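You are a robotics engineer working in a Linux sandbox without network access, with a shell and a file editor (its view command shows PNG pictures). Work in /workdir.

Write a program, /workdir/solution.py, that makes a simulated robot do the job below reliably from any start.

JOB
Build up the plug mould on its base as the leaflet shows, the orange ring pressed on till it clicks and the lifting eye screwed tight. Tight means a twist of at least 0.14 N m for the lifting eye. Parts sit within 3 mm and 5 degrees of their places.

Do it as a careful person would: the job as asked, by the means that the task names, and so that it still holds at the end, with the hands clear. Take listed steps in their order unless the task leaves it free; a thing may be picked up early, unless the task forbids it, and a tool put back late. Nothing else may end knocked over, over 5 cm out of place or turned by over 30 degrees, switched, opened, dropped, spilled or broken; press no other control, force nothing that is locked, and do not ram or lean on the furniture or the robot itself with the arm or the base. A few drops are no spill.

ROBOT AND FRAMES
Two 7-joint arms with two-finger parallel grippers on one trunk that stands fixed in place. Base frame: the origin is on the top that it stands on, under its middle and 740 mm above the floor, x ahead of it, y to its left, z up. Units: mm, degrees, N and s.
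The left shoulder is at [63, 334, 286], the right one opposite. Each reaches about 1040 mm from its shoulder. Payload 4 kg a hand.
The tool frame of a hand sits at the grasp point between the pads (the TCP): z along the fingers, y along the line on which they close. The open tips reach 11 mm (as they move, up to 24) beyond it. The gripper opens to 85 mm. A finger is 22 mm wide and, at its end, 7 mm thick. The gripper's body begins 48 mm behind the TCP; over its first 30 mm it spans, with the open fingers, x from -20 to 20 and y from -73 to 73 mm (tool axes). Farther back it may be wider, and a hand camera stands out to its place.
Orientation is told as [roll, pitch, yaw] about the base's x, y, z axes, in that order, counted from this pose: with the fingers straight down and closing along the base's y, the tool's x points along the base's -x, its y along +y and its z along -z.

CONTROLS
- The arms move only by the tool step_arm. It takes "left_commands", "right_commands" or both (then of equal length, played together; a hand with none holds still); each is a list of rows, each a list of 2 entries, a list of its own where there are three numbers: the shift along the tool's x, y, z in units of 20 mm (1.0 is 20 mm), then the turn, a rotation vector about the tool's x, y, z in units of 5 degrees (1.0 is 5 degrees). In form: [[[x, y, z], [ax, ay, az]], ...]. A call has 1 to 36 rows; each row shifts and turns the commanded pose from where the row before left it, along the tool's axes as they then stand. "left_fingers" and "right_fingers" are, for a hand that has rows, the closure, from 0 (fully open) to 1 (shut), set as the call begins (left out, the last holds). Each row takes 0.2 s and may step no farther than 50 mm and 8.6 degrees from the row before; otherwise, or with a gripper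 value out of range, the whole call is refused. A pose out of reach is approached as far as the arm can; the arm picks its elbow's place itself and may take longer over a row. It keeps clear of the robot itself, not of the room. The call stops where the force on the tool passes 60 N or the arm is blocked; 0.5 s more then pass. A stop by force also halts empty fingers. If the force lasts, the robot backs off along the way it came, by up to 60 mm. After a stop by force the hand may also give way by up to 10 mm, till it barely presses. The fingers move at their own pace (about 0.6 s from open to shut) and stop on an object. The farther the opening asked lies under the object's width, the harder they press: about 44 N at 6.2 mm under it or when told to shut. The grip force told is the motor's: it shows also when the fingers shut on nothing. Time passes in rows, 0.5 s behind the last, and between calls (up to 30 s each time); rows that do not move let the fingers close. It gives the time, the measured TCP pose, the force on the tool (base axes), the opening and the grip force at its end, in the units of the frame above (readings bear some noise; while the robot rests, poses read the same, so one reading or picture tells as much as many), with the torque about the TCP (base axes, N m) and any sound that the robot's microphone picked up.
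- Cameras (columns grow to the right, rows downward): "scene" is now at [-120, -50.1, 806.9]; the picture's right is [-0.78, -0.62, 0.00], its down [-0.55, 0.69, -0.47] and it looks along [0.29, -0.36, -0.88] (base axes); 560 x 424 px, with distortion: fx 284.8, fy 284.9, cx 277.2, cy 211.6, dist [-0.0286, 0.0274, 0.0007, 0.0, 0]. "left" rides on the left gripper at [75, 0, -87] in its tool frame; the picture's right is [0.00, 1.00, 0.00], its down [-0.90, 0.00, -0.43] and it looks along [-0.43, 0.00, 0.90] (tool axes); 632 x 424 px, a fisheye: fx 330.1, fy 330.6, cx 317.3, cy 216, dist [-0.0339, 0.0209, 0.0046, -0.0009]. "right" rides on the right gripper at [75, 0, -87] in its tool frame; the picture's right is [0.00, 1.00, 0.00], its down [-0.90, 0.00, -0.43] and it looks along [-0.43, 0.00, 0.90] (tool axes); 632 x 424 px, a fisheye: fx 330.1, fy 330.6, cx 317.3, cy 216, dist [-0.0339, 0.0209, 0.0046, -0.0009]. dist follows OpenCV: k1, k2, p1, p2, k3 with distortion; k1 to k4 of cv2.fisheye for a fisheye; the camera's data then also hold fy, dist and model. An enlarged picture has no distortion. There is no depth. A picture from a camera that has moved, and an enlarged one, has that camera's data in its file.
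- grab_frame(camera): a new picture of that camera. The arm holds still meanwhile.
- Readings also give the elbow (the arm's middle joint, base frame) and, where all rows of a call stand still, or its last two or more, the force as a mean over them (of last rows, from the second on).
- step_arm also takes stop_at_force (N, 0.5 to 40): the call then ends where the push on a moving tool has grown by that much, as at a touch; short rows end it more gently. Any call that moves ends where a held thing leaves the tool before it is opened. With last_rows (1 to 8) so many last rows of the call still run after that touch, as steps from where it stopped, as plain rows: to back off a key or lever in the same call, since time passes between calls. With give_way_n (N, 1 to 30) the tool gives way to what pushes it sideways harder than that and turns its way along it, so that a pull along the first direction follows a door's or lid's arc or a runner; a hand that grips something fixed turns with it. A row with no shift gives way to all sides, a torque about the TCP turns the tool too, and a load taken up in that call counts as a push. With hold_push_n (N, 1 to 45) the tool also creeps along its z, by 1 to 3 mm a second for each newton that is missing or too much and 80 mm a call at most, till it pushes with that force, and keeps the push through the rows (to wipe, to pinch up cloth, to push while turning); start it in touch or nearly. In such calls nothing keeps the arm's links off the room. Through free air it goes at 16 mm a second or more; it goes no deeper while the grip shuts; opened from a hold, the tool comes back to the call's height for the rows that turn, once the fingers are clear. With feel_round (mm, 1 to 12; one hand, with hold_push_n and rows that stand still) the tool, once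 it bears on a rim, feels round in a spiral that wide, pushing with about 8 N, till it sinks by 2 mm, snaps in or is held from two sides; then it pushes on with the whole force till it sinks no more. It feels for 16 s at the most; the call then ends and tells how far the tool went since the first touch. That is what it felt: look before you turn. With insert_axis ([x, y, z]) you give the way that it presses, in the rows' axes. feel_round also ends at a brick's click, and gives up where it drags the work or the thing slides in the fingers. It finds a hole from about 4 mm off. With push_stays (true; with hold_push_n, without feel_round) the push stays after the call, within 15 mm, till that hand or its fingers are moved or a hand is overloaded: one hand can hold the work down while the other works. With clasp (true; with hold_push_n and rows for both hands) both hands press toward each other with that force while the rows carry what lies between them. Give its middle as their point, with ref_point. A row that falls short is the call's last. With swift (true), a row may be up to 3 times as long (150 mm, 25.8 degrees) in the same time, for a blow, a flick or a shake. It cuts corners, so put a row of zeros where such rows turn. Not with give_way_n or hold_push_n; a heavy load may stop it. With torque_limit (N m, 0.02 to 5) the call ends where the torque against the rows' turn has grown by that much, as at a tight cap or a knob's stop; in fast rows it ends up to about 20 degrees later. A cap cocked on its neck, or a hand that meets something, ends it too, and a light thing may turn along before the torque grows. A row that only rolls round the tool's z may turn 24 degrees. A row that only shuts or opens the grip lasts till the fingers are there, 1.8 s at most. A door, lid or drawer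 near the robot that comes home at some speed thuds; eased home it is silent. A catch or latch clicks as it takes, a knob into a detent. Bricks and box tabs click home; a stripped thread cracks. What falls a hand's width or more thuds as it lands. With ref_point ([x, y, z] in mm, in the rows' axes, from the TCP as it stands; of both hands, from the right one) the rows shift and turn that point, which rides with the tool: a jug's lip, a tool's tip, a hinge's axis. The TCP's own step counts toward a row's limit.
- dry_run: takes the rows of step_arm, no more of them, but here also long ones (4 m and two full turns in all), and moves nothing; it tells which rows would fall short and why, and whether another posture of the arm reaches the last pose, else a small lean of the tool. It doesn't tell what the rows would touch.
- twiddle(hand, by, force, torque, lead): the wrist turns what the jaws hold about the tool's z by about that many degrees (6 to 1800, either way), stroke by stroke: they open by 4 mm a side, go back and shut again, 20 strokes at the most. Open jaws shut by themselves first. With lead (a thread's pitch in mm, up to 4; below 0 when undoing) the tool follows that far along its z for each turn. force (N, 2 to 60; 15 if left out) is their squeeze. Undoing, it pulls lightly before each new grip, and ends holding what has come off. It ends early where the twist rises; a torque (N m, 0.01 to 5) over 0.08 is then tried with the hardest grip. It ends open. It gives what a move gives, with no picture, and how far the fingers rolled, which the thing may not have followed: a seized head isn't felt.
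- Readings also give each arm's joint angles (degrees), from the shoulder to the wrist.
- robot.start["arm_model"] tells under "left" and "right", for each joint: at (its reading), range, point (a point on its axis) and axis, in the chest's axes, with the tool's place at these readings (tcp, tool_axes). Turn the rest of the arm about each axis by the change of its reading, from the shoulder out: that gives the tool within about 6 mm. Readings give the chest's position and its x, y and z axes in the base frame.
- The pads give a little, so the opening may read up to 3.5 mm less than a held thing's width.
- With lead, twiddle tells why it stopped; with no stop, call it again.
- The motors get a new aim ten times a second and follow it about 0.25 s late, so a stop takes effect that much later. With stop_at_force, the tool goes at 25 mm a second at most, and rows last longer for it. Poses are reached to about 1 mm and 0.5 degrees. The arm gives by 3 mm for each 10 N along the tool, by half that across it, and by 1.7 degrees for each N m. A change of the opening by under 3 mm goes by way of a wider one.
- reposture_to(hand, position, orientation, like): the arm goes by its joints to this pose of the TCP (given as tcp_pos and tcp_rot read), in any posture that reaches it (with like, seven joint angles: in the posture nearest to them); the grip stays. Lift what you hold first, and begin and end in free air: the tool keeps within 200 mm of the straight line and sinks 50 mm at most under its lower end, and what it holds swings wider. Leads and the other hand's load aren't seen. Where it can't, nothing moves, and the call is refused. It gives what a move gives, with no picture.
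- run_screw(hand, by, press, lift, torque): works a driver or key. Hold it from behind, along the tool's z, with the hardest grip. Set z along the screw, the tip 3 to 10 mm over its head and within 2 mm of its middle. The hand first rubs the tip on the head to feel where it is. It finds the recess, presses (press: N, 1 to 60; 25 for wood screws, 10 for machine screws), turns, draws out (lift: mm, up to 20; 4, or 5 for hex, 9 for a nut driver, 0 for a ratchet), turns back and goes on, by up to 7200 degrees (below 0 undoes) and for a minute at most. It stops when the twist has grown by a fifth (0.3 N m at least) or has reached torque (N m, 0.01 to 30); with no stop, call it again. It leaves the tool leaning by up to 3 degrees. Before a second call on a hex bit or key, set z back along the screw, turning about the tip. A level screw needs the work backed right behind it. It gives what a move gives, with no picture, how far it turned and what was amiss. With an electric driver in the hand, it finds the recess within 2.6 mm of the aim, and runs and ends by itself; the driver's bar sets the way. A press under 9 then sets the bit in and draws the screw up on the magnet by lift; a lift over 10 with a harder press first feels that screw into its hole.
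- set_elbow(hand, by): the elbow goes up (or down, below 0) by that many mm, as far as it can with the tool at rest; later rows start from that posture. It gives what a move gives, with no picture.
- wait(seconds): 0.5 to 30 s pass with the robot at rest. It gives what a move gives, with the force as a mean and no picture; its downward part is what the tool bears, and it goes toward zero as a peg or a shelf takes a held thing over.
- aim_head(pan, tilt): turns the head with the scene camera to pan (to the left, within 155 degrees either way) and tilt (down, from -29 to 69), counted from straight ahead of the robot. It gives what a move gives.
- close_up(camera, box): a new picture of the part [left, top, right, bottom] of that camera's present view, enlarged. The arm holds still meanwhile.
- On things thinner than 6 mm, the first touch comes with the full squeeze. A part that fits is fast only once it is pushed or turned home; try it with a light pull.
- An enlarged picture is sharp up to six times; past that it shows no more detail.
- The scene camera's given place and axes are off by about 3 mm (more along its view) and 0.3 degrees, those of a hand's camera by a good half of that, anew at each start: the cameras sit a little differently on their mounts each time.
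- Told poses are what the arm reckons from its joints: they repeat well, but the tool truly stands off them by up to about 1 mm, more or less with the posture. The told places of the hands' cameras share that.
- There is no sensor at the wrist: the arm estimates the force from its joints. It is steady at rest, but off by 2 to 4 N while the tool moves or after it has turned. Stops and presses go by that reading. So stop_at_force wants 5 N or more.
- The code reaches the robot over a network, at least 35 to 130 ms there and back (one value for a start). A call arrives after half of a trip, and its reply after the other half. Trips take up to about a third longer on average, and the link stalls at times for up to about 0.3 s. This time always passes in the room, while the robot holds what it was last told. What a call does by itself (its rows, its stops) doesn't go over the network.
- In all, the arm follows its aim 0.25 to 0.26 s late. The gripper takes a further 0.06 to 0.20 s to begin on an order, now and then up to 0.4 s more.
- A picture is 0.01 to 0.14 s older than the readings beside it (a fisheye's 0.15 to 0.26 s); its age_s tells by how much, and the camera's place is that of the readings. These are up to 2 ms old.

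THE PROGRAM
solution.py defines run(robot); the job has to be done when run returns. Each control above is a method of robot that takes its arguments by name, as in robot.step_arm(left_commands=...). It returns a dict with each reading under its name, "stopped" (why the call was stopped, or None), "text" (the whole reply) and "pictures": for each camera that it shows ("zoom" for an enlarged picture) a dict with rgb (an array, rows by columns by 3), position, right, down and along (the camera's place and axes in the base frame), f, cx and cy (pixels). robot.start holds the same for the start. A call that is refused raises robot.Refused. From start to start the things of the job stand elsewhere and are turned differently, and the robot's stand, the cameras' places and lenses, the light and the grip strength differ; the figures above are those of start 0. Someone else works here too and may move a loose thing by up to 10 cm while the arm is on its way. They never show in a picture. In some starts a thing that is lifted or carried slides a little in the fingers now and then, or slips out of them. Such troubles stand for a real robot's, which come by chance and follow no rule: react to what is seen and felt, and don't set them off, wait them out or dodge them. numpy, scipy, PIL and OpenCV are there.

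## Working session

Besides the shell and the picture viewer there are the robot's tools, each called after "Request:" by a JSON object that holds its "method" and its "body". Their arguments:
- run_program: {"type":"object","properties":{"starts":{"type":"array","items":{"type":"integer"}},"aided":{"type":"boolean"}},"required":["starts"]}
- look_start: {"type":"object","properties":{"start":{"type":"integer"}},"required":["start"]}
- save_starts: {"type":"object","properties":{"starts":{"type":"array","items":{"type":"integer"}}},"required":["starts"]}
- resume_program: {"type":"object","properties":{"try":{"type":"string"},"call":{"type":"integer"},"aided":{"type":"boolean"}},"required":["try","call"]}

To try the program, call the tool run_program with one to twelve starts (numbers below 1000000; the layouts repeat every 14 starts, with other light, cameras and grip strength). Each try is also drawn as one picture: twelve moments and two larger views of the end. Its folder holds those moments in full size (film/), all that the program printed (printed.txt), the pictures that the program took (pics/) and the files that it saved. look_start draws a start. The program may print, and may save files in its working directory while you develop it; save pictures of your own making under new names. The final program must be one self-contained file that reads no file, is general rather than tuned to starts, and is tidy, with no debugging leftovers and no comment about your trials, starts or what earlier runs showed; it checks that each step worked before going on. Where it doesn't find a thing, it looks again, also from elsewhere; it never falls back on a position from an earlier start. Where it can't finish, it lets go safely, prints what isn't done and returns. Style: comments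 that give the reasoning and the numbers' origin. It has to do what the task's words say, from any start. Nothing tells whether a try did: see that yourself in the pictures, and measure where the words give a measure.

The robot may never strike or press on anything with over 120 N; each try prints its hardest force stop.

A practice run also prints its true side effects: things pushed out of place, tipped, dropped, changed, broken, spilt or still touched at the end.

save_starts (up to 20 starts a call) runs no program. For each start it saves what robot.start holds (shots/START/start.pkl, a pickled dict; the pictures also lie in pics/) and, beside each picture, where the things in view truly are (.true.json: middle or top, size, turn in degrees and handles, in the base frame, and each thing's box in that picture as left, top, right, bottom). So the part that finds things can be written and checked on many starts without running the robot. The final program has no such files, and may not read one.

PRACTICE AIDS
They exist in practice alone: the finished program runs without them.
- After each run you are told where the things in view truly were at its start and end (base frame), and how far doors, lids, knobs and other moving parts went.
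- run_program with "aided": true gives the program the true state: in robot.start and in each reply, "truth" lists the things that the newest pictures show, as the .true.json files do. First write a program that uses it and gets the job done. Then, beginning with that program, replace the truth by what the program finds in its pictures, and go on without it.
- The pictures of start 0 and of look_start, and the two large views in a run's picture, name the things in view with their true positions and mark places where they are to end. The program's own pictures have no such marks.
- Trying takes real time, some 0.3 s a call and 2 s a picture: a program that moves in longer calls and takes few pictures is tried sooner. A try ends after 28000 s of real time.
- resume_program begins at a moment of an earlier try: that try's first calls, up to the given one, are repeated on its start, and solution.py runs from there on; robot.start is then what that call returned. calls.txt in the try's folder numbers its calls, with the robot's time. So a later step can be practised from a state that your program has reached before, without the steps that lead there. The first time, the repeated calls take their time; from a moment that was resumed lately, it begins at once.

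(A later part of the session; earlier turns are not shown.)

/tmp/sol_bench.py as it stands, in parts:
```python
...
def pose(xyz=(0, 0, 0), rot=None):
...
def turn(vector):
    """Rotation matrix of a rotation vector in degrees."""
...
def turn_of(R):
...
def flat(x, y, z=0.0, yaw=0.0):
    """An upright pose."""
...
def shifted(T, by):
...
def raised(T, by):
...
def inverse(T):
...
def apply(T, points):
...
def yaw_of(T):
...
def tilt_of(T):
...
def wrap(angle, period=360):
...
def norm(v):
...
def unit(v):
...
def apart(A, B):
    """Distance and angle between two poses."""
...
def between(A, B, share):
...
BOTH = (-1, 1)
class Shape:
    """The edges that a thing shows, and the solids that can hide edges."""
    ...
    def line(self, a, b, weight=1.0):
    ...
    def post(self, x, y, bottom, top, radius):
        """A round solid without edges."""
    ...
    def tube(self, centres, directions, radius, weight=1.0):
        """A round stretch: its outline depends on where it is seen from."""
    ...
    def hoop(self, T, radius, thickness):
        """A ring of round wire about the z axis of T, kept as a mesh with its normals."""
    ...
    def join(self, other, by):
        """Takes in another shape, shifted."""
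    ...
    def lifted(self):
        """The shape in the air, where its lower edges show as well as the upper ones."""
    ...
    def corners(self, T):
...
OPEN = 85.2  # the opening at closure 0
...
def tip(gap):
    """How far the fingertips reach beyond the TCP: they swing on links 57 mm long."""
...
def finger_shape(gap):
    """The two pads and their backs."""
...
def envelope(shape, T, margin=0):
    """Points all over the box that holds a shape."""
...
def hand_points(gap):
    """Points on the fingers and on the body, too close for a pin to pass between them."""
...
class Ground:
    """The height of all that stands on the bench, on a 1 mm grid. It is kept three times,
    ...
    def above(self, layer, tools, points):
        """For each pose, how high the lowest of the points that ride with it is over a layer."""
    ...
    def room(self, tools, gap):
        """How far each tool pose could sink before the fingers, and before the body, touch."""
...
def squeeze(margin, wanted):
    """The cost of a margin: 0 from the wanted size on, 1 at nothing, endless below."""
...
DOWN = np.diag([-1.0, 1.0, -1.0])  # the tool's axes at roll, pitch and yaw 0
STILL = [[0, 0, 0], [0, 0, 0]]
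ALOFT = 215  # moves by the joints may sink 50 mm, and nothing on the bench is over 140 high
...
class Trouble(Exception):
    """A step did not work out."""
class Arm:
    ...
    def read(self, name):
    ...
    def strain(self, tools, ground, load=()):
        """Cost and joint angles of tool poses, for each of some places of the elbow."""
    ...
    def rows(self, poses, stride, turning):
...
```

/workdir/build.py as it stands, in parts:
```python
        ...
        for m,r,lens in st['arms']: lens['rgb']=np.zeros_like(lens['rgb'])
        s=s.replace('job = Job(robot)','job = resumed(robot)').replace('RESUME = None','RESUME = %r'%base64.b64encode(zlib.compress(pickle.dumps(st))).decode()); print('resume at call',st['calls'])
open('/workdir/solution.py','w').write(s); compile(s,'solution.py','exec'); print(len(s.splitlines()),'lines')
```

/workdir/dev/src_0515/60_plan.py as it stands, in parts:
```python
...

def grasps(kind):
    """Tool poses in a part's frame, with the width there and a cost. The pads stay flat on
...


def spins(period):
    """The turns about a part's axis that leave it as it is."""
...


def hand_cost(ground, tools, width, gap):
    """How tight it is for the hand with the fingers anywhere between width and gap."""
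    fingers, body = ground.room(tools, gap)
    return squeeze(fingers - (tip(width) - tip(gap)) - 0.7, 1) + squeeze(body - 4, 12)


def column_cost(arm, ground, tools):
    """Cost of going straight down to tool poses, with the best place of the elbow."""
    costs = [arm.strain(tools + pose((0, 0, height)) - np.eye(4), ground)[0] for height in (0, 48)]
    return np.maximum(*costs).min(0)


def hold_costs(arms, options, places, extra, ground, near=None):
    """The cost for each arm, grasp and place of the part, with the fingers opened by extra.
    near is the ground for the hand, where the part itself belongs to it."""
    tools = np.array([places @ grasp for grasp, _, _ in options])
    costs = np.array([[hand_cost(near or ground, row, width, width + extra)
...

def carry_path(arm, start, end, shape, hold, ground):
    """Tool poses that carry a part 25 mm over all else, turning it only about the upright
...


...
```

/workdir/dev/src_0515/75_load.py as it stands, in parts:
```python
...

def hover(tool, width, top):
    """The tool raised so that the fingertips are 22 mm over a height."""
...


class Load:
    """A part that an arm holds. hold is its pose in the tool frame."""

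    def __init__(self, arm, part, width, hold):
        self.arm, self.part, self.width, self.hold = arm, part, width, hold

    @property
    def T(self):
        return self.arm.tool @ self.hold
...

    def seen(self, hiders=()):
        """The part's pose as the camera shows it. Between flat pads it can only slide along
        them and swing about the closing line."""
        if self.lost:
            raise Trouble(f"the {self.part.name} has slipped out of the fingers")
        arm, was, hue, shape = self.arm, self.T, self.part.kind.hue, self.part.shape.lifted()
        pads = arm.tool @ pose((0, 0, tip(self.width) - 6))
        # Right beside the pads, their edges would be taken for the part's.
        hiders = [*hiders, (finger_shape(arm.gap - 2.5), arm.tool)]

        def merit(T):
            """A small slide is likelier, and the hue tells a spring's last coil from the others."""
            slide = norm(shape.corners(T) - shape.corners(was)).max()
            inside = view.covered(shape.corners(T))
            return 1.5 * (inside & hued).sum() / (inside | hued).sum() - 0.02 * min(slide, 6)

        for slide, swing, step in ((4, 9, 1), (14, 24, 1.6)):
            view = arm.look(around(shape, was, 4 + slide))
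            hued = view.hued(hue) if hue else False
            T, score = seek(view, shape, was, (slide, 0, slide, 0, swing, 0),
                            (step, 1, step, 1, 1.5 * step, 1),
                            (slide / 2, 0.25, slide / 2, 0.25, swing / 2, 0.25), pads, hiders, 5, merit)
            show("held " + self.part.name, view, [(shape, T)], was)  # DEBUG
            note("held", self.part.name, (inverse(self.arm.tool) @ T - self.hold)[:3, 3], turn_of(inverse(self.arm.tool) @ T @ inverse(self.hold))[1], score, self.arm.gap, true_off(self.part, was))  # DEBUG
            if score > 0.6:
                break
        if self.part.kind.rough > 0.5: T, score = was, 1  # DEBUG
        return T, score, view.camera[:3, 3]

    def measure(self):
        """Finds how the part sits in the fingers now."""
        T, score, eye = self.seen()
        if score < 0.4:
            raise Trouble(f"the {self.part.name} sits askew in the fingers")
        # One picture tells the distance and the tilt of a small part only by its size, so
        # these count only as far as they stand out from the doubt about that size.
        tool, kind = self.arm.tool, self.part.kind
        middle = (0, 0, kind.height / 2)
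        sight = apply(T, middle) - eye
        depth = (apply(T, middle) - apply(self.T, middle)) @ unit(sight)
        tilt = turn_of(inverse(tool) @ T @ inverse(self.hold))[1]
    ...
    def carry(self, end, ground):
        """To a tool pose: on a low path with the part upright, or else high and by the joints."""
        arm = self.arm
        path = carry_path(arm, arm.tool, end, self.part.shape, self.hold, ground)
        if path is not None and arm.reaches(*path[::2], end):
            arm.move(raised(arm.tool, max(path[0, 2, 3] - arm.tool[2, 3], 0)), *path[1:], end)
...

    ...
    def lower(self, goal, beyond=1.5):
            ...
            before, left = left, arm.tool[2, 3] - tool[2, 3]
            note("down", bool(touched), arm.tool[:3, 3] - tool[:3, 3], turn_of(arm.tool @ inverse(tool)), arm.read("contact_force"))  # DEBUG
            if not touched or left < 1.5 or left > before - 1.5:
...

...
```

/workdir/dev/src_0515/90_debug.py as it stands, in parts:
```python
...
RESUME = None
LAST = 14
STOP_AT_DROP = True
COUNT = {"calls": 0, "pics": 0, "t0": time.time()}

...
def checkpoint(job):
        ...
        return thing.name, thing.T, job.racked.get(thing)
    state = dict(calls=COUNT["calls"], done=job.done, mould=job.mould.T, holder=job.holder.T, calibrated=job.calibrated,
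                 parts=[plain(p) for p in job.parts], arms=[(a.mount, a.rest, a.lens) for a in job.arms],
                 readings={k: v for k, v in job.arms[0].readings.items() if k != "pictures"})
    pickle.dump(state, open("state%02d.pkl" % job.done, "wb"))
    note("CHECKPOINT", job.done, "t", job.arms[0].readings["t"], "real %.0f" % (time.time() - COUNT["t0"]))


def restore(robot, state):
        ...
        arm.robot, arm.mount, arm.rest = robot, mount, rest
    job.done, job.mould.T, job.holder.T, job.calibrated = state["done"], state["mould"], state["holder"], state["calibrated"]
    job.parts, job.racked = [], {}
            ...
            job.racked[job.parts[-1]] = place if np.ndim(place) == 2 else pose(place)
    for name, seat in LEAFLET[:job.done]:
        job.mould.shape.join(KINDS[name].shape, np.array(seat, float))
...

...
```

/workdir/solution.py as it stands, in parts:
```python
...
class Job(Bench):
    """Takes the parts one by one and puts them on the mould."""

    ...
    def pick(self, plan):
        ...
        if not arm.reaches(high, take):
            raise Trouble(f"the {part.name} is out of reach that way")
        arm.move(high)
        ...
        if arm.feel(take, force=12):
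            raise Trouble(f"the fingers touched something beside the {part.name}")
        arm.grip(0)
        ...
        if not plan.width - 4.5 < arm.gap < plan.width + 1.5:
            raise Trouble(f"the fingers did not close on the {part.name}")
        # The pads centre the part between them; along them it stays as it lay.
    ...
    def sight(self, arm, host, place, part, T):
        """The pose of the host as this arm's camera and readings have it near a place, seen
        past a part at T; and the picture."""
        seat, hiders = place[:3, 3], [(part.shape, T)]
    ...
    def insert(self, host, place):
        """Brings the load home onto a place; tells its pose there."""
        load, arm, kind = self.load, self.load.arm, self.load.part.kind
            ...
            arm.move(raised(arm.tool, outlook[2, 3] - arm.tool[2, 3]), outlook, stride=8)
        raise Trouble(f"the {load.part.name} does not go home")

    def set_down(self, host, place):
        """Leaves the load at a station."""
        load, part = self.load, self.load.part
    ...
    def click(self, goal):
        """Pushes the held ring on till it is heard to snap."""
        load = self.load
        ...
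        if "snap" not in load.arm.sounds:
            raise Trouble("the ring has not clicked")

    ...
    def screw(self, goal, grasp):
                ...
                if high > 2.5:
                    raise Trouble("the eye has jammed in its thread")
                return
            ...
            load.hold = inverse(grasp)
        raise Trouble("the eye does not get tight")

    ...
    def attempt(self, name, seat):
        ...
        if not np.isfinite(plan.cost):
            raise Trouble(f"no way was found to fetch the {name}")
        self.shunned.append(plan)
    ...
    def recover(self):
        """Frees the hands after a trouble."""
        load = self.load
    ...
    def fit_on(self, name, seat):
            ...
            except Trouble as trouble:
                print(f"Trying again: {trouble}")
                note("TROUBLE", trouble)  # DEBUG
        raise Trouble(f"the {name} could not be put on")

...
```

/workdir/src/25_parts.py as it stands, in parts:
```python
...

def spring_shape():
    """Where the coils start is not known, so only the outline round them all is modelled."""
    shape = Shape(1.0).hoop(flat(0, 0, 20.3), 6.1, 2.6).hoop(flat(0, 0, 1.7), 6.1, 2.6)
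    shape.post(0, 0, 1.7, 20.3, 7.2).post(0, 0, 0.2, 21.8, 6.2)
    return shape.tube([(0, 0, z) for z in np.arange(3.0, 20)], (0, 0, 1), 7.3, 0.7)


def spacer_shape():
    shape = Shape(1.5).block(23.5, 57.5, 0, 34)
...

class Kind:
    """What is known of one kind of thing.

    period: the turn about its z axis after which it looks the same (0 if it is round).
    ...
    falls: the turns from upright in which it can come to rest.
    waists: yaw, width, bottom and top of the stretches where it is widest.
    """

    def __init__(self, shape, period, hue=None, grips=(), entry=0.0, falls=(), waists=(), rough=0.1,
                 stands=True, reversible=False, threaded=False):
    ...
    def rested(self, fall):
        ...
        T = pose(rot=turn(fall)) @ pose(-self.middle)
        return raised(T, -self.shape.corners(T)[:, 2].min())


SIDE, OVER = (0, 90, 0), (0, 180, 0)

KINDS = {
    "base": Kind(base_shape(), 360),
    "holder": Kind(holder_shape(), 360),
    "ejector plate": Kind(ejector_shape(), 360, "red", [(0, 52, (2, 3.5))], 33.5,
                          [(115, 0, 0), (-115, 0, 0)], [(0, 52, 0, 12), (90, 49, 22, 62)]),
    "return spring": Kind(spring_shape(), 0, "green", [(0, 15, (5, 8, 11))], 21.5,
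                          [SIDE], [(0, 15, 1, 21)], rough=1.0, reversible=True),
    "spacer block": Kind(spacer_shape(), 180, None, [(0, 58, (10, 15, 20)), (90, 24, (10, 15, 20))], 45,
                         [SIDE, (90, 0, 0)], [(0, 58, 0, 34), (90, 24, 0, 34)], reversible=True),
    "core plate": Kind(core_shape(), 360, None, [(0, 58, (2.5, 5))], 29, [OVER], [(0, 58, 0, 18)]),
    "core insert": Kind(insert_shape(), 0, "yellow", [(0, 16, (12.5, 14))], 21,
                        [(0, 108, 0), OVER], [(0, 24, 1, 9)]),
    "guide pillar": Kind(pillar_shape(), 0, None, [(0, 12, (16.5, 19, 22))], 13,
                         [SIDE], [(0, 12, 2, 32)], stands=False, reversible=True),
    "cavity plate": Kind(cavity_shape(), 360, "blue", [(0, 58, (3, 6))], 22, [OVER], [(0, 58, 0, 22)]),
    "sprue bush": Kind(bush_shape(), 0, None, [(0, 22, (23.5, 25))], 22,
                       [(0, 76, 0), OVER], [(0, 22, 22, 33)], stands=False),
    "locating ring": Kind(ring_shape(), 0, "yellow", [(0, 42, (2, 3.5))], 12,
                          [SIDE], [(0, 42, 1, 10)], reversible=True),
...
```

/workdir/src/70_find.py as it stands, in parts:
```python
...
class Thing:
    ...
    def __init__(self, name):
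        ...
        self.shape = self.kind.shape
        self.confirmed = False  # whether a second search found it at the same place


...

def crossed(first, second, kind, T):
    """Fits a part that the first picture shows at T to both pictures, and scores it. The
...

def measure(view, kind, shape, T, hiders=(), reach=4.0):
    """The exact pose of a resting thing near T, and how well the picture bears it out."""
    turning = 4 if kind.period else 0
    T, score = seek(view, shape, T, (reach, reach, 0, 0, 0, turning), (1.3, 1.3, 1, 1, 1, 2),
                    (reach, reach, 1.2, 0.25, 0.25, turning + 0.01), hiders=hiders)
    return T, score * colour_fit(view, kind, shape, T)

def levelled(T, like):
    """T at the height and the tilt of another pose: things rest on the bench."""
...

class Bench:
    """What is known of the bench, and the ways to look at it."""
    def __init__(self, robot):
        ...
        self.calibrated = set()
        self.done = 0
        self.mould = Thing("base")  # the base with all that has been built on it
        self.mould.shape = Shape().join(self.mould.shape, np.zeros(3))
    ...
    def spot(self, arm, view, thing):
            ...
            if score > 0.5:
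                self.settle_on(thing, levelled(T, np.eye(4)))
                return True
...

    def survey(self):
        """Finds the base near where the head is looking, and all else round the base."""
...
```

```bash
cd /workdir; cat > /tmp/e.py <<'EOF'
exec(open('/workdir/dev/ed.py').read())
# ---- parts
cut('25_parts.py','def spring_shape','def spacer_shape','''def spring_shape():
    """Where the coils start is not known, so only the outline round them all is modelled."""
    shape = Shape(1.0).hoop(flat(0, 0, 20.1), 5.9, 2.6).hoop(flat(0, 0, 1.9), 5.9, 2.6)
    shape.post(0, 0, 1.9, 20.1, 7).post(0, 0, 0.4, 21.6, 6)
    return shape.tube([(0, 0, z) for z in np.arange(3.0, 20)], (0, 0, 1), 7.1, 0.7)


''')
sub('25_parts.py','29, [OVER],','29, [SIDE, OVER],')
sub('25_parts.py','22, [OVER],','22, [SIDE, OVER],')
sub('25_parts.py','''        return raised(T, -self.shape.corners(T)[:, 2].min())
''','''        return raised(T, -self.shape.corners(T)[:, 2].min())

    def turned(self, T, axes):
        """A pose with other axes, but with the middle where T has it."""
        return pose(apply(T, self.middle), axes) @ pose(-self.middle)

    def squared(self, T):
        """The nearest pose that is upright or upside down."""
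        return self.turned(T, turn(np.degrees(np.cross(T[:3, 2], (0, 0, np.sign(T[2, 2]))))) @ T[:3, :3])

    def plainest(self, T):
        """Of the poses that look like T, the one that is most nearly upright and has its y axis level."""
        axes = T[:3, :3] @ turn(OVER) if self.reversible and T[2, 2] < 0 else T[:3, :3]
        if not self.period and abs(T[2, 2]) < 0.999:
            level = unit(np.cross((0, 0, 1), axes[:, 2]))
            axes = np.column_stack([np.cross(level, axes[:, 2]), level, axes[:, 2]])
        return self.turned(T, axes)
''')
sub('25_parts.py','''    waists: yaw, width, bottom and top of the stretches where it is widest.
''','''    waists: yaw, width, bottom and top of the stretches where it is widest.
    stands: whether it is safe on the bench; if not, it waits in the holder.
    reversible: whether it is the same upside down.
''')
sub('25_parts.py','''class Kind:
    """What is known of one kind of thing.
''','''SIDE, OVER = (0, 90, 0), (0, 180, 0)


class Kind:
    """What is known of one kind of thing.
''')
sub('25_parts.py','''SIDE, OVER = (0, 90, 0), (0, 180, 0)

KINDS''','KINDS')

# ---- planning
cut('60_plan.py','def grasps','def spins','''def senses(kind):
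    """The ways round that a grasp can be put on a part and differ."""
    return (0, 180) if kind.period == 360 else (0,)


def grasps(kind):
    """Tool poses in a part's frame, with the width there and a cost. The pads stay flat on
    the part's sides, so the gripper can lean only about its closing line."""
    for (yaw, width, feet), sense in itertools.product(kind.grips, senses(kind)):
        for tilt, (rank, foot) in itertools.product(
                sorted({s * t for t in TILTS for s in BOTH}), enumerate(feet)):
            side, axes = (1 if tilt >= 0 else -1), turn((0, tilt, 0)) @ DOWN
            # The pad's lowest corner is set so that the middle of the contact is on the axis.
            corner = np.array([side * 11 * (1 - abs(tilt) / 55), 0, foot])
            grasp = flat(0, 0, 0, yaw + sense) @ pose(corner - axes @ (-11 * side, 0, tip(width)), axes)
            # On its round rim the eye could roll out of the pads.
            yield grasp, width, 0.35 * rank + 3 * (kind.threaded and yaw > 0)


def rescues(kind):
    """The same for a part that has fallen over: from all round the closing line, with a
    point of the part's axis more or less deep inside the pads."""
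    for (yaw, width, bottom, top), sense, tilt in itertools.product(kind.waists, senses(kind), range(0, 360, 9)):
        axes = turn((0, tilt, 0)) @ DOWN
        for share, (across, depth) in itertools.product(
                (0.15, 0.5, 0.85), ((-7.5, 3), (7.5, 3), (-5.5, 5), (5.5, 5), (0, 4), (-3, 9), (3, 9))):
            point = np.array([0, 0, bottom + share * (top - bottom)])
            grasp = flat(0, 0, 0, yaw + sense) @ pose(point - axes @ (across, 0, tip(width) - depth), axes)
            yield grasp, width, 3 / min(11 - abs(across), depth) + 0.3 * (share != 0.5)


''')
cut('60_plan.py','def hand_cost','def column_cost','''def hand_cost(ground, tools, width, gap):
    """How awkward tool poses are for the hand, with the fingers anywhere between width and
    gap. It leans best with the camera on the upper side, where that is out of the way and
    sees more."""
    lean = np.degrees(np.arctan2(tools[:, 2, 0], -tools[:, 2, 2]))
    slope = np.degrees(np.abs(np.arcsin(np.clip(tools[:, 2, 1], -1, 1))))
    cost = (lean / 50) ** 2 * np.where(lean > 0, 1, 2.5) + (slope / 15) ** 2
    fair = (lean > -60) & (lean < 75) & (slope < 40)
    cost[~fair] = np.inf
    if fair.any():
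        fingers, body = ground.room(tools[fair], gap)
        cost[fair] += squeeze(fingers - (tip(width) - tip(gap)) - 0.7, 1) + squeeze(body - 4, 12)
    return cost


''')

# ---- finding
cut('70_find.py','def crossed','def measure','''def distinct(kind, found, distance, angle=180):
    """Of scored poses, those that are not like a better one."""
    kept = []
    for score, T in found:
        if all(norm(apply(T, kind.middle) - apply(other, kind.middle)) > distance
               or apart(kind.plainest(T), kind.plainest(other))[1] * bool(kind.period) > angle
               or norm(kind.plainest(T)[:3, 2] - kind.plainest(other)[:3, 2]) > np.radians(angle)
               for _, other in kept):
            kept.append((score, T))
    return kept


def crossed(first, second, kind, guesses):
    """Fits a part to two pictures, from poses that the first suggests. Tells the best score
    and pose. The two cameras' places agree to about 1 mm."""
    shape = kind.shape.lifted()

    def joint(seed, tilt):
        def sights(values):
            T = moved(seed, values[:6], pose(apply(seed, kind.middle)))
            return [(first, shape, T, ()), (second, shape, shifted(T, values[6:]), ())]

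        fits = sights(settle(sights, np.zeros(9), (4, 4, 4, tilt, tilt, 15, 0.7, 0.7, 0.7),
                             (1.5, 1, 0.6, 0.4, 0.3)))
        score = np.sqrt(np.prod([max(support(view, kind, T), 0) for view, _, T, _ in fits]))
        # Of two ways up that both fit, the one that accounts for more edges is the likelier,
        # and so is one that lies flat.
        edges = sum(agreement(view, shape, T)[1] for view, _, T, _ in fits)
        return score * edges ** 0.25 * (1.06 if tilt < 1 else 1), score, between(fits[0][2], fits[1][2], 0.5)

    found = []
    for T in guesses:
        for seed in [T, *sweep(second, shape, T, sightline(first, kind, T), (1.5, 1.5, 24, 0, 0, 0), (1.5,) * 6, (), 2)]:
            found.append(joint(seed, 15))
            if abs(seed[2, 2]) > 0.96:
                found.append(joint(kind.squared(seed), 0.01))
    return max(found, key=lambda f: f[0])[1:]


''')
sub('70_find.py','''    turning = 4 if kind.period else 0
''','''    view, turning = prepared(view, kind, T[:3, 3]), 4 if kind.period or abs(T[2, 2]) < 0.99 else 0
''')
sub('70_find.py','''(reach, reach, 1.2, 0.25, 0.25, turning + 0.01), hiders=hiders)''','''(reach, reach, 1.2, 0.25, 0.25, turning + 0.01), pose(apply(T, kind.middle)), hiders)''')
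cut('70_find.py','def levelled','class Bench','''def levelled(kind, T, like):
    """T at the height and the tilt of another pose: one picture tells these badly."""
    change = T[:3, :3] @ like[:3, :3].T
    yaw = np.degrees(np.arctan2(change[1, 0], change[0, 0]))
    T = kind.turned(T, turn((0, 0, yaw)) @ like[:3, :3])
    return raised(T, like[2, 3] - T[2, 3])


def square(spot, half):
    """Points that frame a piece of the bench."""
    return spot + half * np.array([(1, 0, 0), (0, 1, 0), (-1, 0, 0), (0, -1, 0)])


''')
sub('70_find.py','self.settle_on(thing, levelled(T, np.eye(4)))','self.settle_on(thing, flat(*T[:2, 3], 0, yaw_of(T)))')
sub('70_find.py','''        self.confirmed = False  # whether a second search found it at the same place
''','''        self.confirmed = False  # whether a search has just found it there
        self.fallen = False     # whether it has got out of the fingers
''')
sub('70_find.py','''    def survey(self):''','''    def hunt(self, part, near):
        """Looks for a part, any way up: round a spot first, and then all over the bench."""
        part.T, kind = None, part.kind
        self.racked.pop(part, None)
        ground, known, half = self.ground(), self.solids(), kind.size.max() / 2
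        grid = apply(self.mould.T, [(x, y, 0) for x in range(-300, 301, 150) for y in (-130, 20, 170)])
        near = np.array(near) * (1, 1, 0)

        def look(arm, spot, reach):
            return prepared(arm.look(square(spot, reach)).without(known), kind, spot)

        for spot in [near, *sorted(grid, key=lambda spot: norm(spot - near))]:
            arm = self.visit(spot, 300)
            if not arm:
                continue
            area, leads = look(arm, spot, 115 + half), []
            show("area " + part.name, area, [])  # DEBUG
            for score, T in distinct(kind, tumbles(area, kind, ground), 10 + half)[:3]:
                if score > 0.25:
                    first = look(arm, apply(T, kind.middle), 25 + half)
                    guesses = distinct(kind, tumbles(first, kind, ground), 3, 20)[:6]
                    note("lead", part.name, T, score, [s for s, _ in guesses])  # DEBUG
                    show("first " + part.name, first, [(part.shape, T) for _, T in guesses[:1]])  # DEBUG
                    if guesses and guesses[0][0] > 0.33:
                        leads.append((guesses[0][0], first, [T for _, T in guesses]))
                        if guesses[0][0] > 0.7:
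                            break
            for _, first, guesses in sorted(leads, key=lambda lead: -lead[0]):
                middle = apply(guesses[0], kind.middle)
                arm = self.visit(middle, 260, unlike=[first.camera])
                if arm:
                    second = look(arm, middle, 25 + half)
                    score, T = crossed(first, second, kind, guesses)
                    note("crossed", part.name, T, score, true_off(part, T))  # DEBUG
                    show("second " + part.name, second, [(part.shape, T)])  # DEBUG
                    if score > 0.5:
                        T = kind.plainest(T)
                        part.T, part.confirmed = raised(T, max(-part.shape.corners(T)[:, 2].min(), 0)), True
                        return

    def survey(self):''')

# ---- load
cut('75_load.py','def hover','class Load','''def withdrawn(tool, height):
    """The tool higher up, by a way that runs along the pads."""
    way = (0, 0, 1) - tool[2, 1] * tool[:3, 1]
    return shifted(tool, height * way / way[2])


def hover(tool, width, top):
    """The tool raised so that the fingertips are 22 mm over a height."""
    lowest = apply(tool, hand_points(round(width))[0])[:, 2].min()
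    return withdrawn(tool, max(top + 22 - lowest, 0))


''')
sub('75_load.py','''        self.arm, self.part, self.width, self.hold = arm, part, width, hold
''','''        self.arm, self.part, self.width, self.hold = arm, part, width, hold
        self.source = self.T[:3, 3]  # where it was last seen in the fingers
        self.failures = 0            # how often it could not be set down
''')
cut('75_load.py','    def seen','    def carry','''    def seen(self, hiders=()):
        """The part's pose as the camera shows it, or as it was if the picture is not clear;
        and the camera's place. Between flat pads it can only slide along them and swing
        about the closing line."""
        if self.lost:
            raise Trouble(f"the {self.part.name} has slipped out of the fingers")
        arm, was, kind, shape = self.arm, self.T, self.part.kind, self.part.shape.lifted()
        self.source = was[:3, 3]
        pads = arm.tool @ pose((0, 0, tip(self.width) - 6))
        # Right beside the pads, their edges would be taken for the part's.
        hiders = [*hiders, (finger_shape(arm.gap - 2.5), arm.tool)]

        def merit(T):
            """A small slide is likelier than a large one."""
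            return -0.03 * min(norm(shape.corners(T) - shape.corners(was)).max(), 5)

        for slide, swing, step in ((4, 9, 1), (14, 24, 1.6)):
            view = prepared(arm.look(around(shape, was, 4 + slide)), kind, was[:3, 3])
            T, score = seek(view, shape, was, (slide, 0, slide, 0, swing, 0),
                            (step, 1, step, 1, 1.5 * step, 1),
                            (slide / 2, 0.25, slide / 2, 0.25, swing / 2, 0.25), pads, hiders, 5, merit)
            show("held " + self.part.name, view, [(shape, T)], was)  # DEBUG
            note("held", self.part.name, (inverse(self.arm.tool) @ T - self.hold)[:3, 3], turn_of(inverse(self.arm.tool) @ T @ inverse(self.hold))[1], score, self.arm.gap, true_off(self.part, was))  # DEBUG
            if score > 0.55:
                return T, view.camera[:3, 3]
        return was, view.camera[:3, 3]

    def measure(self):
        """Finds how the part sits in the fingers now. One picture tells the distance and the
        tilt of a small part only by its size, so these count only as far as they stand out
        from the doubt about that size."""
        T, eye = self.seen()
        tool, kind = self.arm.tool, self.part.kind
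        middle = apply(T, kind.middle)
        sight = middle - eye
        depth = (middle - apply(self.T, kind.middle)) @ unit(sight)
        tilt = turn_of(inverse(tool) @ T @ inverse(self.hold))[1]
        T = moved(T, (0, 0, 0, 0, -doubted(tilt, 1.0, np.degrees(2 * kind.rough / kind.size.max())), 0),
                  pose(middle, tool[:3, :3]))
        T = shifted(T, -unit(sight) * doubted(depth, 0.7, norm(sight) * kind.rough / kind.size[:2].max()))
        self.hold = inverse(tool) @ T

    def slid(self, hiders):
        """How far the part has slid in the fingers, across the camera's line of sight."""
        T, eye = self.seen(hiders)
        middle = apply(T, self.part.kind.middle)
        return norm(np.cross(middle - apply(self.T, self.part.kind.middle), unit(middle - eye)))

    def overhang(self):
        """How much lower on the part the fingertips have come than its lowest grasp has them."""
        tips = apply(inverse(self.hold), hand_points(round(self.width))[0])[:, 2].min()
        return max(min(min(feet) for _, _, feet in self.part.kind.grips) - 1.5 - tips, 0)

''')
sub('75_load.py','''        arm = self.arm
        path = carry_path''','''        arm = self.arm
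        arm.move(raised(arm.tool, 25), stride=8)
        path = carry_path''')
EOF
python3 /tmp/e.py
cat > src/80_job.py <<'EOF'
# ---------------------------------------------------------------- the job

PITCH = 1.25   # of the eye's M8 thread
THREAD = 7.5   # how far over its place the eye stands when its thread takes
TIGHT = 0.14   # N m, as the task asks
NIP = 6        # degrees; the pads give, so each degree against the seat makes about 0.11 N m


class Job(Bench):
    """Takes the parts one by one and puts them on the mould."""

    def __init__(self, robot):
        super().__init__(robot)
        self.load = None
        self.shunned = []  # plans that have not worked out

    # ---- choosing a way

    def stations(self, part, fall=None):
        """Free places where a part can wait for another grasp, upright or after a fall, the
        nearest first: the host, and the part's poses there for twelve turns."""
        ground, turns = self.ground(part), spins(30)
        if fall is None and not part.kind.stands:
            height = dict(RACK)[part.name][2]
            return [(self.holder, flat(x, y, height) @ turns) for x, y in SOCKETS
                    if ground.over(ground.body, apply(self.holder.T, (x, y, 20))) > 0]
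        rest = np.eye(4) if fall is None else part.kind.rested(fall)
        points, found = envelope(part.shape, rest, 12) * (1, 1, 0), []
        for x, y in itertools.product(range(-300, 331, 45), range(-135, 200, 45)):
            spots = flat(x, y) @ turns
            inland = np.array([apply(spot, points)[:, 1].min() > FRONT + 20 for spot in spots])
            free = inland & (ground.above(ground.body, self.mould.T @ spots, points) > -1)
            if free.any():
                found.append((None, self.mould.T @ spots[free] @ rest))
        middle = (part.T[:2, 3] + self.mould.T[:2, 3]) / 2
        return sorted(found, key=lambda station: norm(station[1][0, :2, 3] - middle))

    def rescue_options(self, part, fall):
        """The best grasps with which a fallen part can be both taken and set down another way up."""
        kind, near, bare = part.kind, self.ground(), Ground([])
        if fall is not None:
            rest = kind.rested(fall)
        else:
            rest = flat(0, 0, 0 if kind.stands else dict(RACK)[part.name][2] - self.holder.kind.height)
        options, poses = list(rescues(kind)), part.T @ spins(kind.period)
        costs = np.array([cost + hand_cost(bare, (rest @ grasp)[None], width, width + APPROACH)[0]
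                          for grasp, width, cost in options])
        for n in np.flatnonzero(np.isfinite(costs)):
            grasp, width, _ = options[n]
            costs[n] += hand_cost(near, poses @ grasp, width, width + APPROACH).min()
        return [options[n] for n in np.argsort(costs)[:60] if np.isfinite(costs[n])]

    def plan(self, part, seat, fall=None):
        """The best way to bring a part to its seat, or else to a station on the way. If that
        cannot be done with one grasp, as it lies upside down, it is first put on its side."""
        kind, ground = part.kind, self.ground(part)
        options, own = list(grasps(kind)), spins(kind.period)
        usual = len(options)
        if tilt_of(part.T) > 20 or fall is not None:
            options += self.rescue_options(part, fall)
        take = hold_costs(self.arms, options, part.T @ own, APPROACH, ground, self.ground())
        for old in self.shunned:
            if old.part is part:
                take[self.arms.index(old.arm), [apart(old.grasp, o[0])[1] < 10 for o in options]] += 1.5
        places = pose(seat) @ (spins(0) if kind.threaded else own)
        put = hold_costs(self.arms, options, self.mould.T @ places, SWEEP if kind.threaded else RELEASE, ground)
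        put[:, usual:] = np.inf
        if kind.threaded:  # it goes in at any turn, and needs room for half a turn clockwise
            put = np.max([np.roll(put, n, 2) for n in range(len(places) // 2 + 1)], 0)
        grasping = np.array([cost for _, _, cost in options])
        first, last = take.min(2) + grasping, put.min(2) + grasping

        def best(costs, host, places, extra=0):
            a, g, p = np.unravel_index((first[..., None] + costs).argmin(), costs.shape)
            return Plan(first[a, g] + costs[a, g, p] + extra, part, self.arms[a], options[g][1],
                        options[g][0], own[take[a, g].argmin()], host, places[p])

        plan = best(put, self.mould, places)
        useful = np.isfinite(first).any(0) | np.isfinite(last).any(0)
        if plan.cost > 3.5 and np.isfinite(first).any() and np.isfinite(last).any():
            for count, (host, places) in enumerate(self.stations(part, fall)[:40]):
                via = np.full((*first.shape, len(places)), np.inf)
                via[:, useful] = hold_costs(self.arms, list(itertools.compress(options, useful)),
                                            host.T @ places if host else places, APPROACH, ground)
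                onward = (via + last[..., None]).min((0, 1)) if fall is None else np.full(len(places), 5.0)
                onward = np.array([min(cost for cost, other in zip(onward, places)
                                       if kind.alike(place, other)) for place in places])
                plan = min(plan, best(via + onward, host, places, 1.0), key=lambda p: p.cost)
                if plan.cost < 2 + count / 4 + 3 * (len(options) > usual) + 5 * (fall is not None):
                    break
        if fall is None and not np.isfinite(plan.cost):
            return self.plan(part, seat, kind.falls[0])
        return plan

    # ---- taking and putting

    def pick(self, plan):
        """Grips a part; tells whether it was where it was thought to be."""
        arm, part = plan.arm, plan.part
        take = part.T @ plan.spin @ plan.grasp
        high = hover(take, plan.width, part.shape.corners(part.T)[:, 2].max())
        aloft = arm.aloft(high)
        cost, joints = arm.strain(np.array([aloft, high, take]), self.ground(part))
        self.travel(arm, aloft, joints[cost.sum(1).argmin(), 0])
        if not arm.reaches(high, take):
            raise Trouble(f"the {part.name} is out of reach that way")
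        arm.move(high)

        view = arm.look(around(part.shape, part.T, 14))
        T, score = measure(view, part.kind, part.shape, part.T, self.solids(part), 5)
        note("seen", part.name, T, "moved", T[:3, 3] - part.T[:3, 3], score, true_off(part, T))  # DEBUG
        show("seen " + part.name, view, [(part.shape, T)])  # DEBUG
        # A plate that has been pushed along its length still matches by half.
        confirmed, part.confirmed = part.confirmed, False
        if score < (0.35 if confirmed else 0.65):
            self.find_again(part)
            return False
        part.T = levelled(part.kind, T, part.T)
        take = raised(part.T, np.clip(T[2, 3] - part.T[2, 3], -1.5, 1.5)) @ plan.spin @ plan.grasp
        arm.move(withdrawn(take, high[2, 3] - take[2, 3] - 12), gap=plan.width + APPROACH)
        if arm.feel(take, force=12):
            raise Trouble(f"the fingers touched something beside the {part.name}")
        arm.grip(0)
        note("grip", arm.gap, arm.read("contact_force"), apart(arm.tool, take))  # DEBUG
        if not plan.width - 4.5 < arm.gap < plan.width + 1.5:
            raise Trouble(f"the fingers did not close on the {part.name}")
        # The pads centre the part between them; along them it stays as it lay.
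        slip = (inverse(arm.tool) @ take)[:3, 3] * (1, 0, 1)
        self.load = Load(arm, part, plan.width, pose(slip) @ inverse(plan.grasp))
        self.racked.pop(part, None)
        return True

    def sight(self, arm, host, place, part, T):
        """The pose of the host as this arm's camera and readings have it near a place, seen
        past a part at T; and the picture."""
        seat, hiders = place[:3, 3], [(part.shape, T)]
        _, points, _, _, _ = arm.view(arm.lens).edges(host.shape, host.T, hiders)
        frame = apply(host.T, np.vstack([square(seat, 20), points[norm(points - seat) < 100]]))
        view = arm.look(frame if self.load else np.vstack([frame, around(part.shape, T, 10)]))
        found, score = seek(view, host.shape, host.T, (4, 4, 2, 0, 0, 0), (1.3, 1.3, 2, 1, 1, 1),
                            (2, 2, 1, 0.25, 0.25, 0.5), host.T @ pose(seat), hiders)
        note(host.name, apply(found, seat) - apply(host.T, seat), turn_of(inverse(host.T) @ found), score)  # DEBUG
        show(host.name, view, [(host.shape, found)])  # DEBUG
        return found if score > 0.35 else host.T, view

    def insert(self, host, place):
        """Brings the load home onto a place; tells its pose there."""
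        load, arm, kind = self.load, self.load.arm, self.load.part.kind
        ground, on_mould = self.ground(load.part), host is self.mould
        outlook = load.outlook(host, place, ground)
        load.carry(outlook, ground)
        for _ in range(3):
            load.measure()
            goal = self.sight(arm, host, place, load.part, load.T)[0] @ place
            over = raised(load.tool_for(goal), (kind.entry if on_mould else 14) + 4)
            arm.move(raised(over, max(arm.tool[2, 3] - over[2, 3], 0)), over, stride=20)
            # A part that has slid deep into the fingers falls the last bit along its guides.
            short = on_mould * (THREAD if kind.threaded else min(load.overhang(), kind.entry / 2))
            left = load.lower(raised(goal, short), 5 if kind.threaded else 1.5)
            if left > 3:
                load.feel_round()
                left = load.lower(raised(goal, short))
            slid = load.slid([(host.shape, goal @ inverse(place))])
            note("home", left, short, slid)  # DEBUG
            # Well onto its guides, a part finds the rest of its way when it is let go.
            if left + slid < (3 if kind.threaded else max(3, 0.4 * kind.entry)):
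                return goal
            arm.move(raised(arm.tool, outlook[2, 3] - arm.tool[2, 3]), outlook, stride=8)
        raise Trouble(f"the {load.part.name} does not go home")

    def set_down(self, host, place):
        """Leaves the load at a station."""
        load, part = self.load, self.load.part
        if host:
            self.insert(host, place)
            self.racked[part] = place
        else:
            load.carry(raised(load.tool_for(place), 25), self.ground(part))
            load.measure()
            load.arm.move(raised(load.tool_for(place), 8))
            load.lower(place)
        part.T, self.load = host.T @ place if host else place, None
        load.release()

    def check(self, arm, part, place):
        """Looks whether a part is on its place; if that is not clear, again from another side."""
        goal = self.mould.T @ place
        for again in (True, False):
            mould, view = self.sight(arm, self.mould, place, part, goal)
            T, score = fit(prepared(view, part.kind, goal[:3, 3]), part.shape, mould @ place,
                           (0.5, 0.5, 1, 0.5, 0.5, 0.5), hiders=[(self.mould.shape, mould)])
            note("placed", part.name, T[:3, 3] - (mould @ place)[:3, 3], score, true_off(part, goal))  # DEBUG
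            show("placed " + part.name, view, [(part.shape, T)])  # DEBUG
            if score > 0.45:
                return True
            if again:
                arm = self.visit(goal[:3, 3], 200, unlike=[view.camera]) or arm
        return False

    # ---- the ring and the eye

    def clicked(self):
        return any("snap" in arm.sounds for arm in self.arms)

    def click(self, goal):
        """Pushes the held ring on till it is heard to snap."""
        load = self.load
        for beyond in (4, 8):
            if not self.clicked():
                load.arm.feel(raised(load.tool_for(goal), -beyond), force=4 * beyond, stride=1)
        if not self.clicked():
            raise Trouble("the ring has not clicked")

    @staticmethod
    def wring(arm, axis, by, stride, gap, **limit):
        """Turns the gripped eye clockwise about axis and lets go. Tells whether the turn was
        stopped, and the twist at its end. The torque reading drifts by 0.35 N m over half a
        turn, so the twist is taken from how the reading falls as the fingers open."""
        start = inverse(axis) @ arm.tool
        way = [axis @ flat(0, 0, -PITCH * angle / 360, -angle) @ start
               for angle in np.linspace(0, by, int(by / stride) + 2)[1:]]
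        stopped = arm.play(arm.rows(way, 30, 8.5) + [STILL], **limit)
        twist = arm.read("torque")[2]
        arm.grip(gap)
        return bool(stopped), twist - arm.read("torque")[2]

    def screw(self, plan, goal):
        """Screws the eye in by half turns; after each it looks the same to the fingers. Near
        the seat, a short nip with a fresh grip tells whether it is tight: then the twist is
        felt, and the eye is seen to stay behind the fingers."""
        arm, part, gap = plan.arm, plan.part, plan.width + SWEEP
        high, nip = (self.load.T - goal)[2, 3], False
        part.T, self.load = self.load.T, None  # from here on the eye must not be lifted

        def turned(T):
            return 90 + wrap(-yaw_of(inverse(goal) @ T) - 90)

        for _ in range(32):
            by = 180 - turned(arm.tool @ inverse(plan.grasp))
            if nip or high < 2 and by < 2 * NIP:
                stopped, twist = self.wring(arm, goal, NIP, 1.5, gap)
            else:
                stopped, twist = self.wring(arm, goal, by, 8 if high > 2 else 5.3, gap, torque_limit=0.45)
            hand = turned(arm.tool @ inverse(plan.grasp))
            guess = raised(goal, high - (not nip) * PITCH / 2) @ flat(0, 0, 0, -hand)
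            view = arm.look(around(part.shape, guess, 15))
            T, score = seek(view, part.shape, guess, (2, 2, 2, 0, 0, 18), (1, 1, 1, 1, 1, 3),
                            (0.7, 0.7, 2, 0.3, 0.3, 10))
            note("eye", nip, stopped, hand, "twist", twist, "lag", hand - turned(T), T[:3, 3] - goal[:3, 3], score, true_off(part, goal))  # DEBUG
            show("eye", view, [(part.shape, T)])  # DEBUG
            if score < 0.5:
                raise Trouble("the eye is not seen in its hole")
            part.T, high, lag = T, T[2, 3] - goal[2, 3], hand - turned(T)
            if nip and twist > 2 * TIGHT and lag > 2:
                if high > 2.5:
                    raise Trouble("the eye has jammed in its thread")
                arm.move(hover(arm.tool, gap, goal[2, 3] + part.kind.height), stride=12)
                return
            nip = stopped or lag > 1.5 or high < 1.5 and not nip
            back = (turned(T) + 8) % 180 - 8
            arm.move(*(raised(goal, high) @ flat(0, 0, 0, -angle) @ plan.grasp
                       for angle in np.linspace(hand, back, int(abs(hand - back) / 15) + 2)[1:]), turning=8)
            arm.grip(0)
        raise Trouble("the eye does not get tight")

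    # ---- one step of the leaflet

    def seated(self, part, seat, most=2.5):
        """Whether a part stands on its seat already, no more than most above it."""
        T = inverse(self.mould.T @ pose(seat)) @ part.T
        return (norm(T[:2, 3]) < 2.5 and T[2, 3] < most and tilt_of(T) < 4
                and (part.kind.threaded or not part.kind.period or abs(wrap(yaw_of(T), part.kind.period)) < 3))

    def attempt(self, name, seat):
        """One go at a step; tells the part once it is on."""
        twins = [part for part in self.parts if part.name == name]
        for part in twins:
            if part.T is None:
                self.hunt(part, self.mould.T[:3, 3])
        twins = [part for part in twins if part.T is not None]
        if not twins:
            raise Trouble(f"the {name} was not found")
        for part in twins:
            if self.seated(part, seat) and not part.kind.threaded and (name != "locating ring" or self.clicked()):
                return part
        # What has fallen comes first, for it may be in the way.
        plan = min((self.plan(part, seat) for part in twins), key=lambda plan: plan.cost - 20 * plan.part.fallen)
        log_plan(self, plan)  # DEBUG
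        part, arm, goal = plan.part, plan.arm, self.mould.T @ plan.place
        if not np.isfinite(plan.cost):
            self.find_again(part)
            raise Trouble(f"no way was found to fetch the {name}")
        threaded_in = part.kind.threaded and plan.host is self.mould and self.seated(part, seat, THREAD + 1.5)
        if threaded_in:  # the fingers come down within the half turn that was planned
            plan = plan._replace(spin=min(spins(180), key=lambda s: (8 - yaw_of(inverse(goal) @ part.T @ s)) % 360))
        self.shunned.append(plan)
        if not self.pick(plan):
            self.shunned.pop()
            return None
        load = self.load
        if plan.host is not self.mould:
            self.set_down(plan.host, plan.place)
            self.shunned.clear()
            return None
        if threaded_in:
            goal[:2, 3] = part.T[:2, 3]
        else:
            goal = self.insert(self.mould, plan.place)
        if part.kind.threaded:
            self.screw(plan, goal)
            return part
        if name == "locating ring":
            self.click(goal)
        part.T, self.load = goal, None
        load.release()
        if not self.check(arm, part, plan.place):
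            part.fallen = True
            self.hunt(part, goal[:3, 3])
            raise Trouble(f"the {name} was not seen on its place")
        return part

    def find_again(self, part):
        """Searches for a part that is not where it was. One that stood in the holder has most
        likely been moved with it."""
        was, holder = part.T, self.holder
        if part in self.racked:
            before, holder.T = holder.T, None
            self.search([before[:3, 3], *self.overview()], 340, [holder])
            if holder.T is None:
                self.settle_on(holder, before)
            if norm(part.T[:3, 3] - was[:3, 3]) > 4:
                return
        self.hunt(part, was[:3, 3])

    def put_aside(self):
        """Sets the load down wherever its grasp allows: upright if possible, and else lying."""
        load, part = self.load, self.load.part
        ground, skip = self.ground(part), load.failures
        load.failures += 1
        for fall in (None, *part.kind.falls):
            for most in (4, np.inf):
                for host, places in self.stations(part, fall):
                    costs = hold_costs([load.arm], [(inverse(load.hold), load.width, 0)],
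                                       host.T @ places if host else places, RELEASE, ground)[0, 0]
                    if costs.min() < most:
                        if not skip:
                            return self.set_down(host, places[costs.argmin()])
                        skip -= 1
        raise Trouble(f"there is no room to set the {part.name} down")

    def recover(self):
        """Frees the hands after a trouble."""
        load = self.load
        if load and load.lost:
            self.load, load.part.fallen = None, True
            load.arm.grip(OPEN)
            # The loss is told some rows late, so the part is sought a little way back.
            back = load.source - load.T[:3, 3]
            self.hunt(load.part, load.T[:3, 3] + unit(back) * min(norm(back) / 2, 80))
        elif load:
            self.put_aside()
        for arm in self.arms:
            if arm.tool[2, 3] < ALOFT - 5:
                arm.grip(min(arm.gap + RELEASE, OPEN))
                arm.rise()

    def fit_on(self, name, seat):
        """Goes on with a step till it is done, and enters the part in the mould's shape."""
        for arm in self.arms:
            arm.sounds = ""
        for _ in range(12):
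            try:
                self.recover()
                part = self.attempt(name, np.array(seat, float))
            except Trouble as trouble:
                print(f"Trying again: {trouble}")
                note("TROUBLE", trouble)  # DEBUG
                continue
            if part:
                self.parts.remove(part)
                self.mould.shape.join(part.shape, np.array(seat, float))
                self.shunned.clear()
                return
        raise Trouble(f"the {name} could not be put on")

    def finish(self):
        """Leaves the hands empty and high over the bench."""
        for _ in range(3):
            try:
                if self.load and self.load.lost:
                    self.load = None
                self.recover()
                return
            except Trouble as trouble:
                print(f"While clearing the hands: {trouble}")


def run(robot):
    job = Job(robot)
    try:
        job.survey()
        for name, seat in LEAFLET:
            checkpoint(job)  # DEBUG
            job.fit_on(name, seat)
        print("The mould is built up, the ring has clicked and the eye is tight.")
    except Trouble as trouble:
        print(f"Stopped, as {trouble}. Not put on: {', '.join(part.name for part in job.parts)}.")
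    job.finish()
EOF
python3 - <<'EOF'
exec(open('/workdir/dev/ed.py').read())
sub('70_find.py','        self.done = 0\n','')
sub('90_debug.py','LAST = 14\nSTOP_AT_DROP = True\n','')
sub('90_debug.py','done=job.done','done=14 - len(job.parts)')
sub('90_debug.py','% job.done, "wb"','% state["done"], "wb"')
sub('90_debug.py','"CHECKPOINT", job.done','"CHECKPOINT", state["done"]')
sub('90_debug.py','job.done, job.mould.T, job.holder.T, job.calibrated = state["done"], state["mould"]','job.mould.T, job.holder.T, job.calibrated = state["mould"]')
sub('90_debug.py','LEAFLET[:job.done]','LEAFLET[:state["done"]]')
s=open('/workdir/build.py').read()
s=s.replace("s=s.replace('job = Job(robot)','job = resumed(robot)')","s=s.replace('job = Job(robot)','job = resumed(robot)').replace('        job.survey()\\n','').replace('for name, seat in LEAFLET:','for name, seat in LEAFLET[14 - len(job.parts):]:')")
open('/workdir/build.py','w').write(s)
EOF
python3 build.py; cat dev/t_plan.py; sort -n /tmp/cross_out.txt | tail -n +52 | sed 's/first //'
```

```text
2343 lines
"""offline: plans for all 14 layouts from the truth"""
import sys,json,glob,time
exec(open('/workdir/solution.py').read())
BASE={0:(222,-401,90),1:(222,-401,90),2:(222,-401,90),3:(272,-351,90),4:(222,-401,90),5:(272,-351,90),6:(512,-339,135.7),7:(222,-401,90),8:(222,-301,90),9:(512,-339,135.7),10:(272,-251,90),11:(222,-401,90),12:(222,-401,90),13:(222,-301,90)}
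def world(s):
    class R: start=pickle.load(open(f'/workdir/shots/{s}/start.pkl','rb'))
    job=Job(R); job.done=0; tr={}
    for f in glob.glob(f'/workdir/shots/{s}/pics/*.true.json'):
        for t in json.load(open(f))['things']: tr[(t['name'],*t['centre'][:2])]=t
    job.mould.T=flat(BASE[s][0],BASE[s][1],0,BASE[s][2]); tr=list(tr.values())
    b=next(t for t in tr if t['name']=='sprue bush'); job.settle_on(job.holder,flat(*b['centre'][:2],0,b['yaw'])@flat(-60,30))
    for p in job.parts:
        if p.T is None:
            t=next((t for t in tr if t['name']==p.name),None)
            if t: tr.remove(t); p.T=flat(*t['centre'][:2],0,t['yaw'])
    job.choose_rest(job.arms[0],[0]); job.choose_rest(job.arms[1],[60,45,30,15,0])
    return job
if __name__=='__main__':
  for s in map(int,sys.argv[1:]):
    job=world(s); out=[]; t0=time.time()
    for name,seat in LEAFLET:
        seat=np.array(seat,float)
        for leg in range(3):
            opts=[job.plan(p,seat) for p in job.parts if p.name==name and p.T is not None]
            if not opts: part=next(p for p in job.parts if p.name==name); out.append(name.upper()+'?'); break
            p=min(opts,key=lambda o:o.cost); part=p.part
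            out.append('%s:%s%+.0f/%.1f'%(name.split()[-1 if 'plate' not in name else 0][:4],p.arm.hand[0],np.degrees(np.arcsin(p.grasp[2,0])),p.cost)+('w%d'%p.width if 'eye' in name else ''))
            if p.host is job.mould or not np.isfinite(p.cost): break
            part.T=p.host.T@p.place if p.host else p.place; out[-1]+='>>'+text_of(part.T)
            job.racked.pop(part,None)
            if p.host: job.racked[part]=p.place
        job.parts.remove(part); job.racked.pop(part,None); job.mould.shape.join(part.shape,seat)
    print(s,' '.join(out),'%.0fs'%(time.time()-t0),flush=True)
51 return spring t0 z29 0.78 | 0.77 t2 [ 0  0 -1]; 5 3s
52 spacer block t0 z33 0.77 | 0.84 t0 [0 0 0]; 30 6s
53 core plate t0 z9 0.85 | 0.80 t0 [0 1 1]; 18 9s
54 ejector plate t115 z15 0.84 | 0.82 t115 [0 1 1]; 38 5s
55 core insert t0 z11 0.91 | 0.87 t0 [ 0 -1  0]; 10 5s
56 locating ring t15 z11 0.92 | 0.93 t15 [ 1 -1  0]; 10 6s
57 spacer block t0 z17 0.90 | 0.92 t2 [0 0 0]; 10 6s
58 sprue bush t76 z26 0.69 | 0.69 t76 [ 0  0 -5]; 15 6s
59 guide pillar t0 z35 0.83 | 0.86 t2 [ 0  1 -2]; 6 4s
60 lifting eye t101 z26 0.52 | 0.48 t94 [  9 -10  -4]; 19 6s
61 guide pillar t90 z6 0.59 | 0.61 t90 [0 0 0]; 5 4s
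62 return spring t90 z7 0.78 | 0.85 t85 [ 1 -1 -6]; 4 4s
63 cavity plate t0 z11 0.95 | 0.94 t0 [ 0 -1  0]; 20 6s
```

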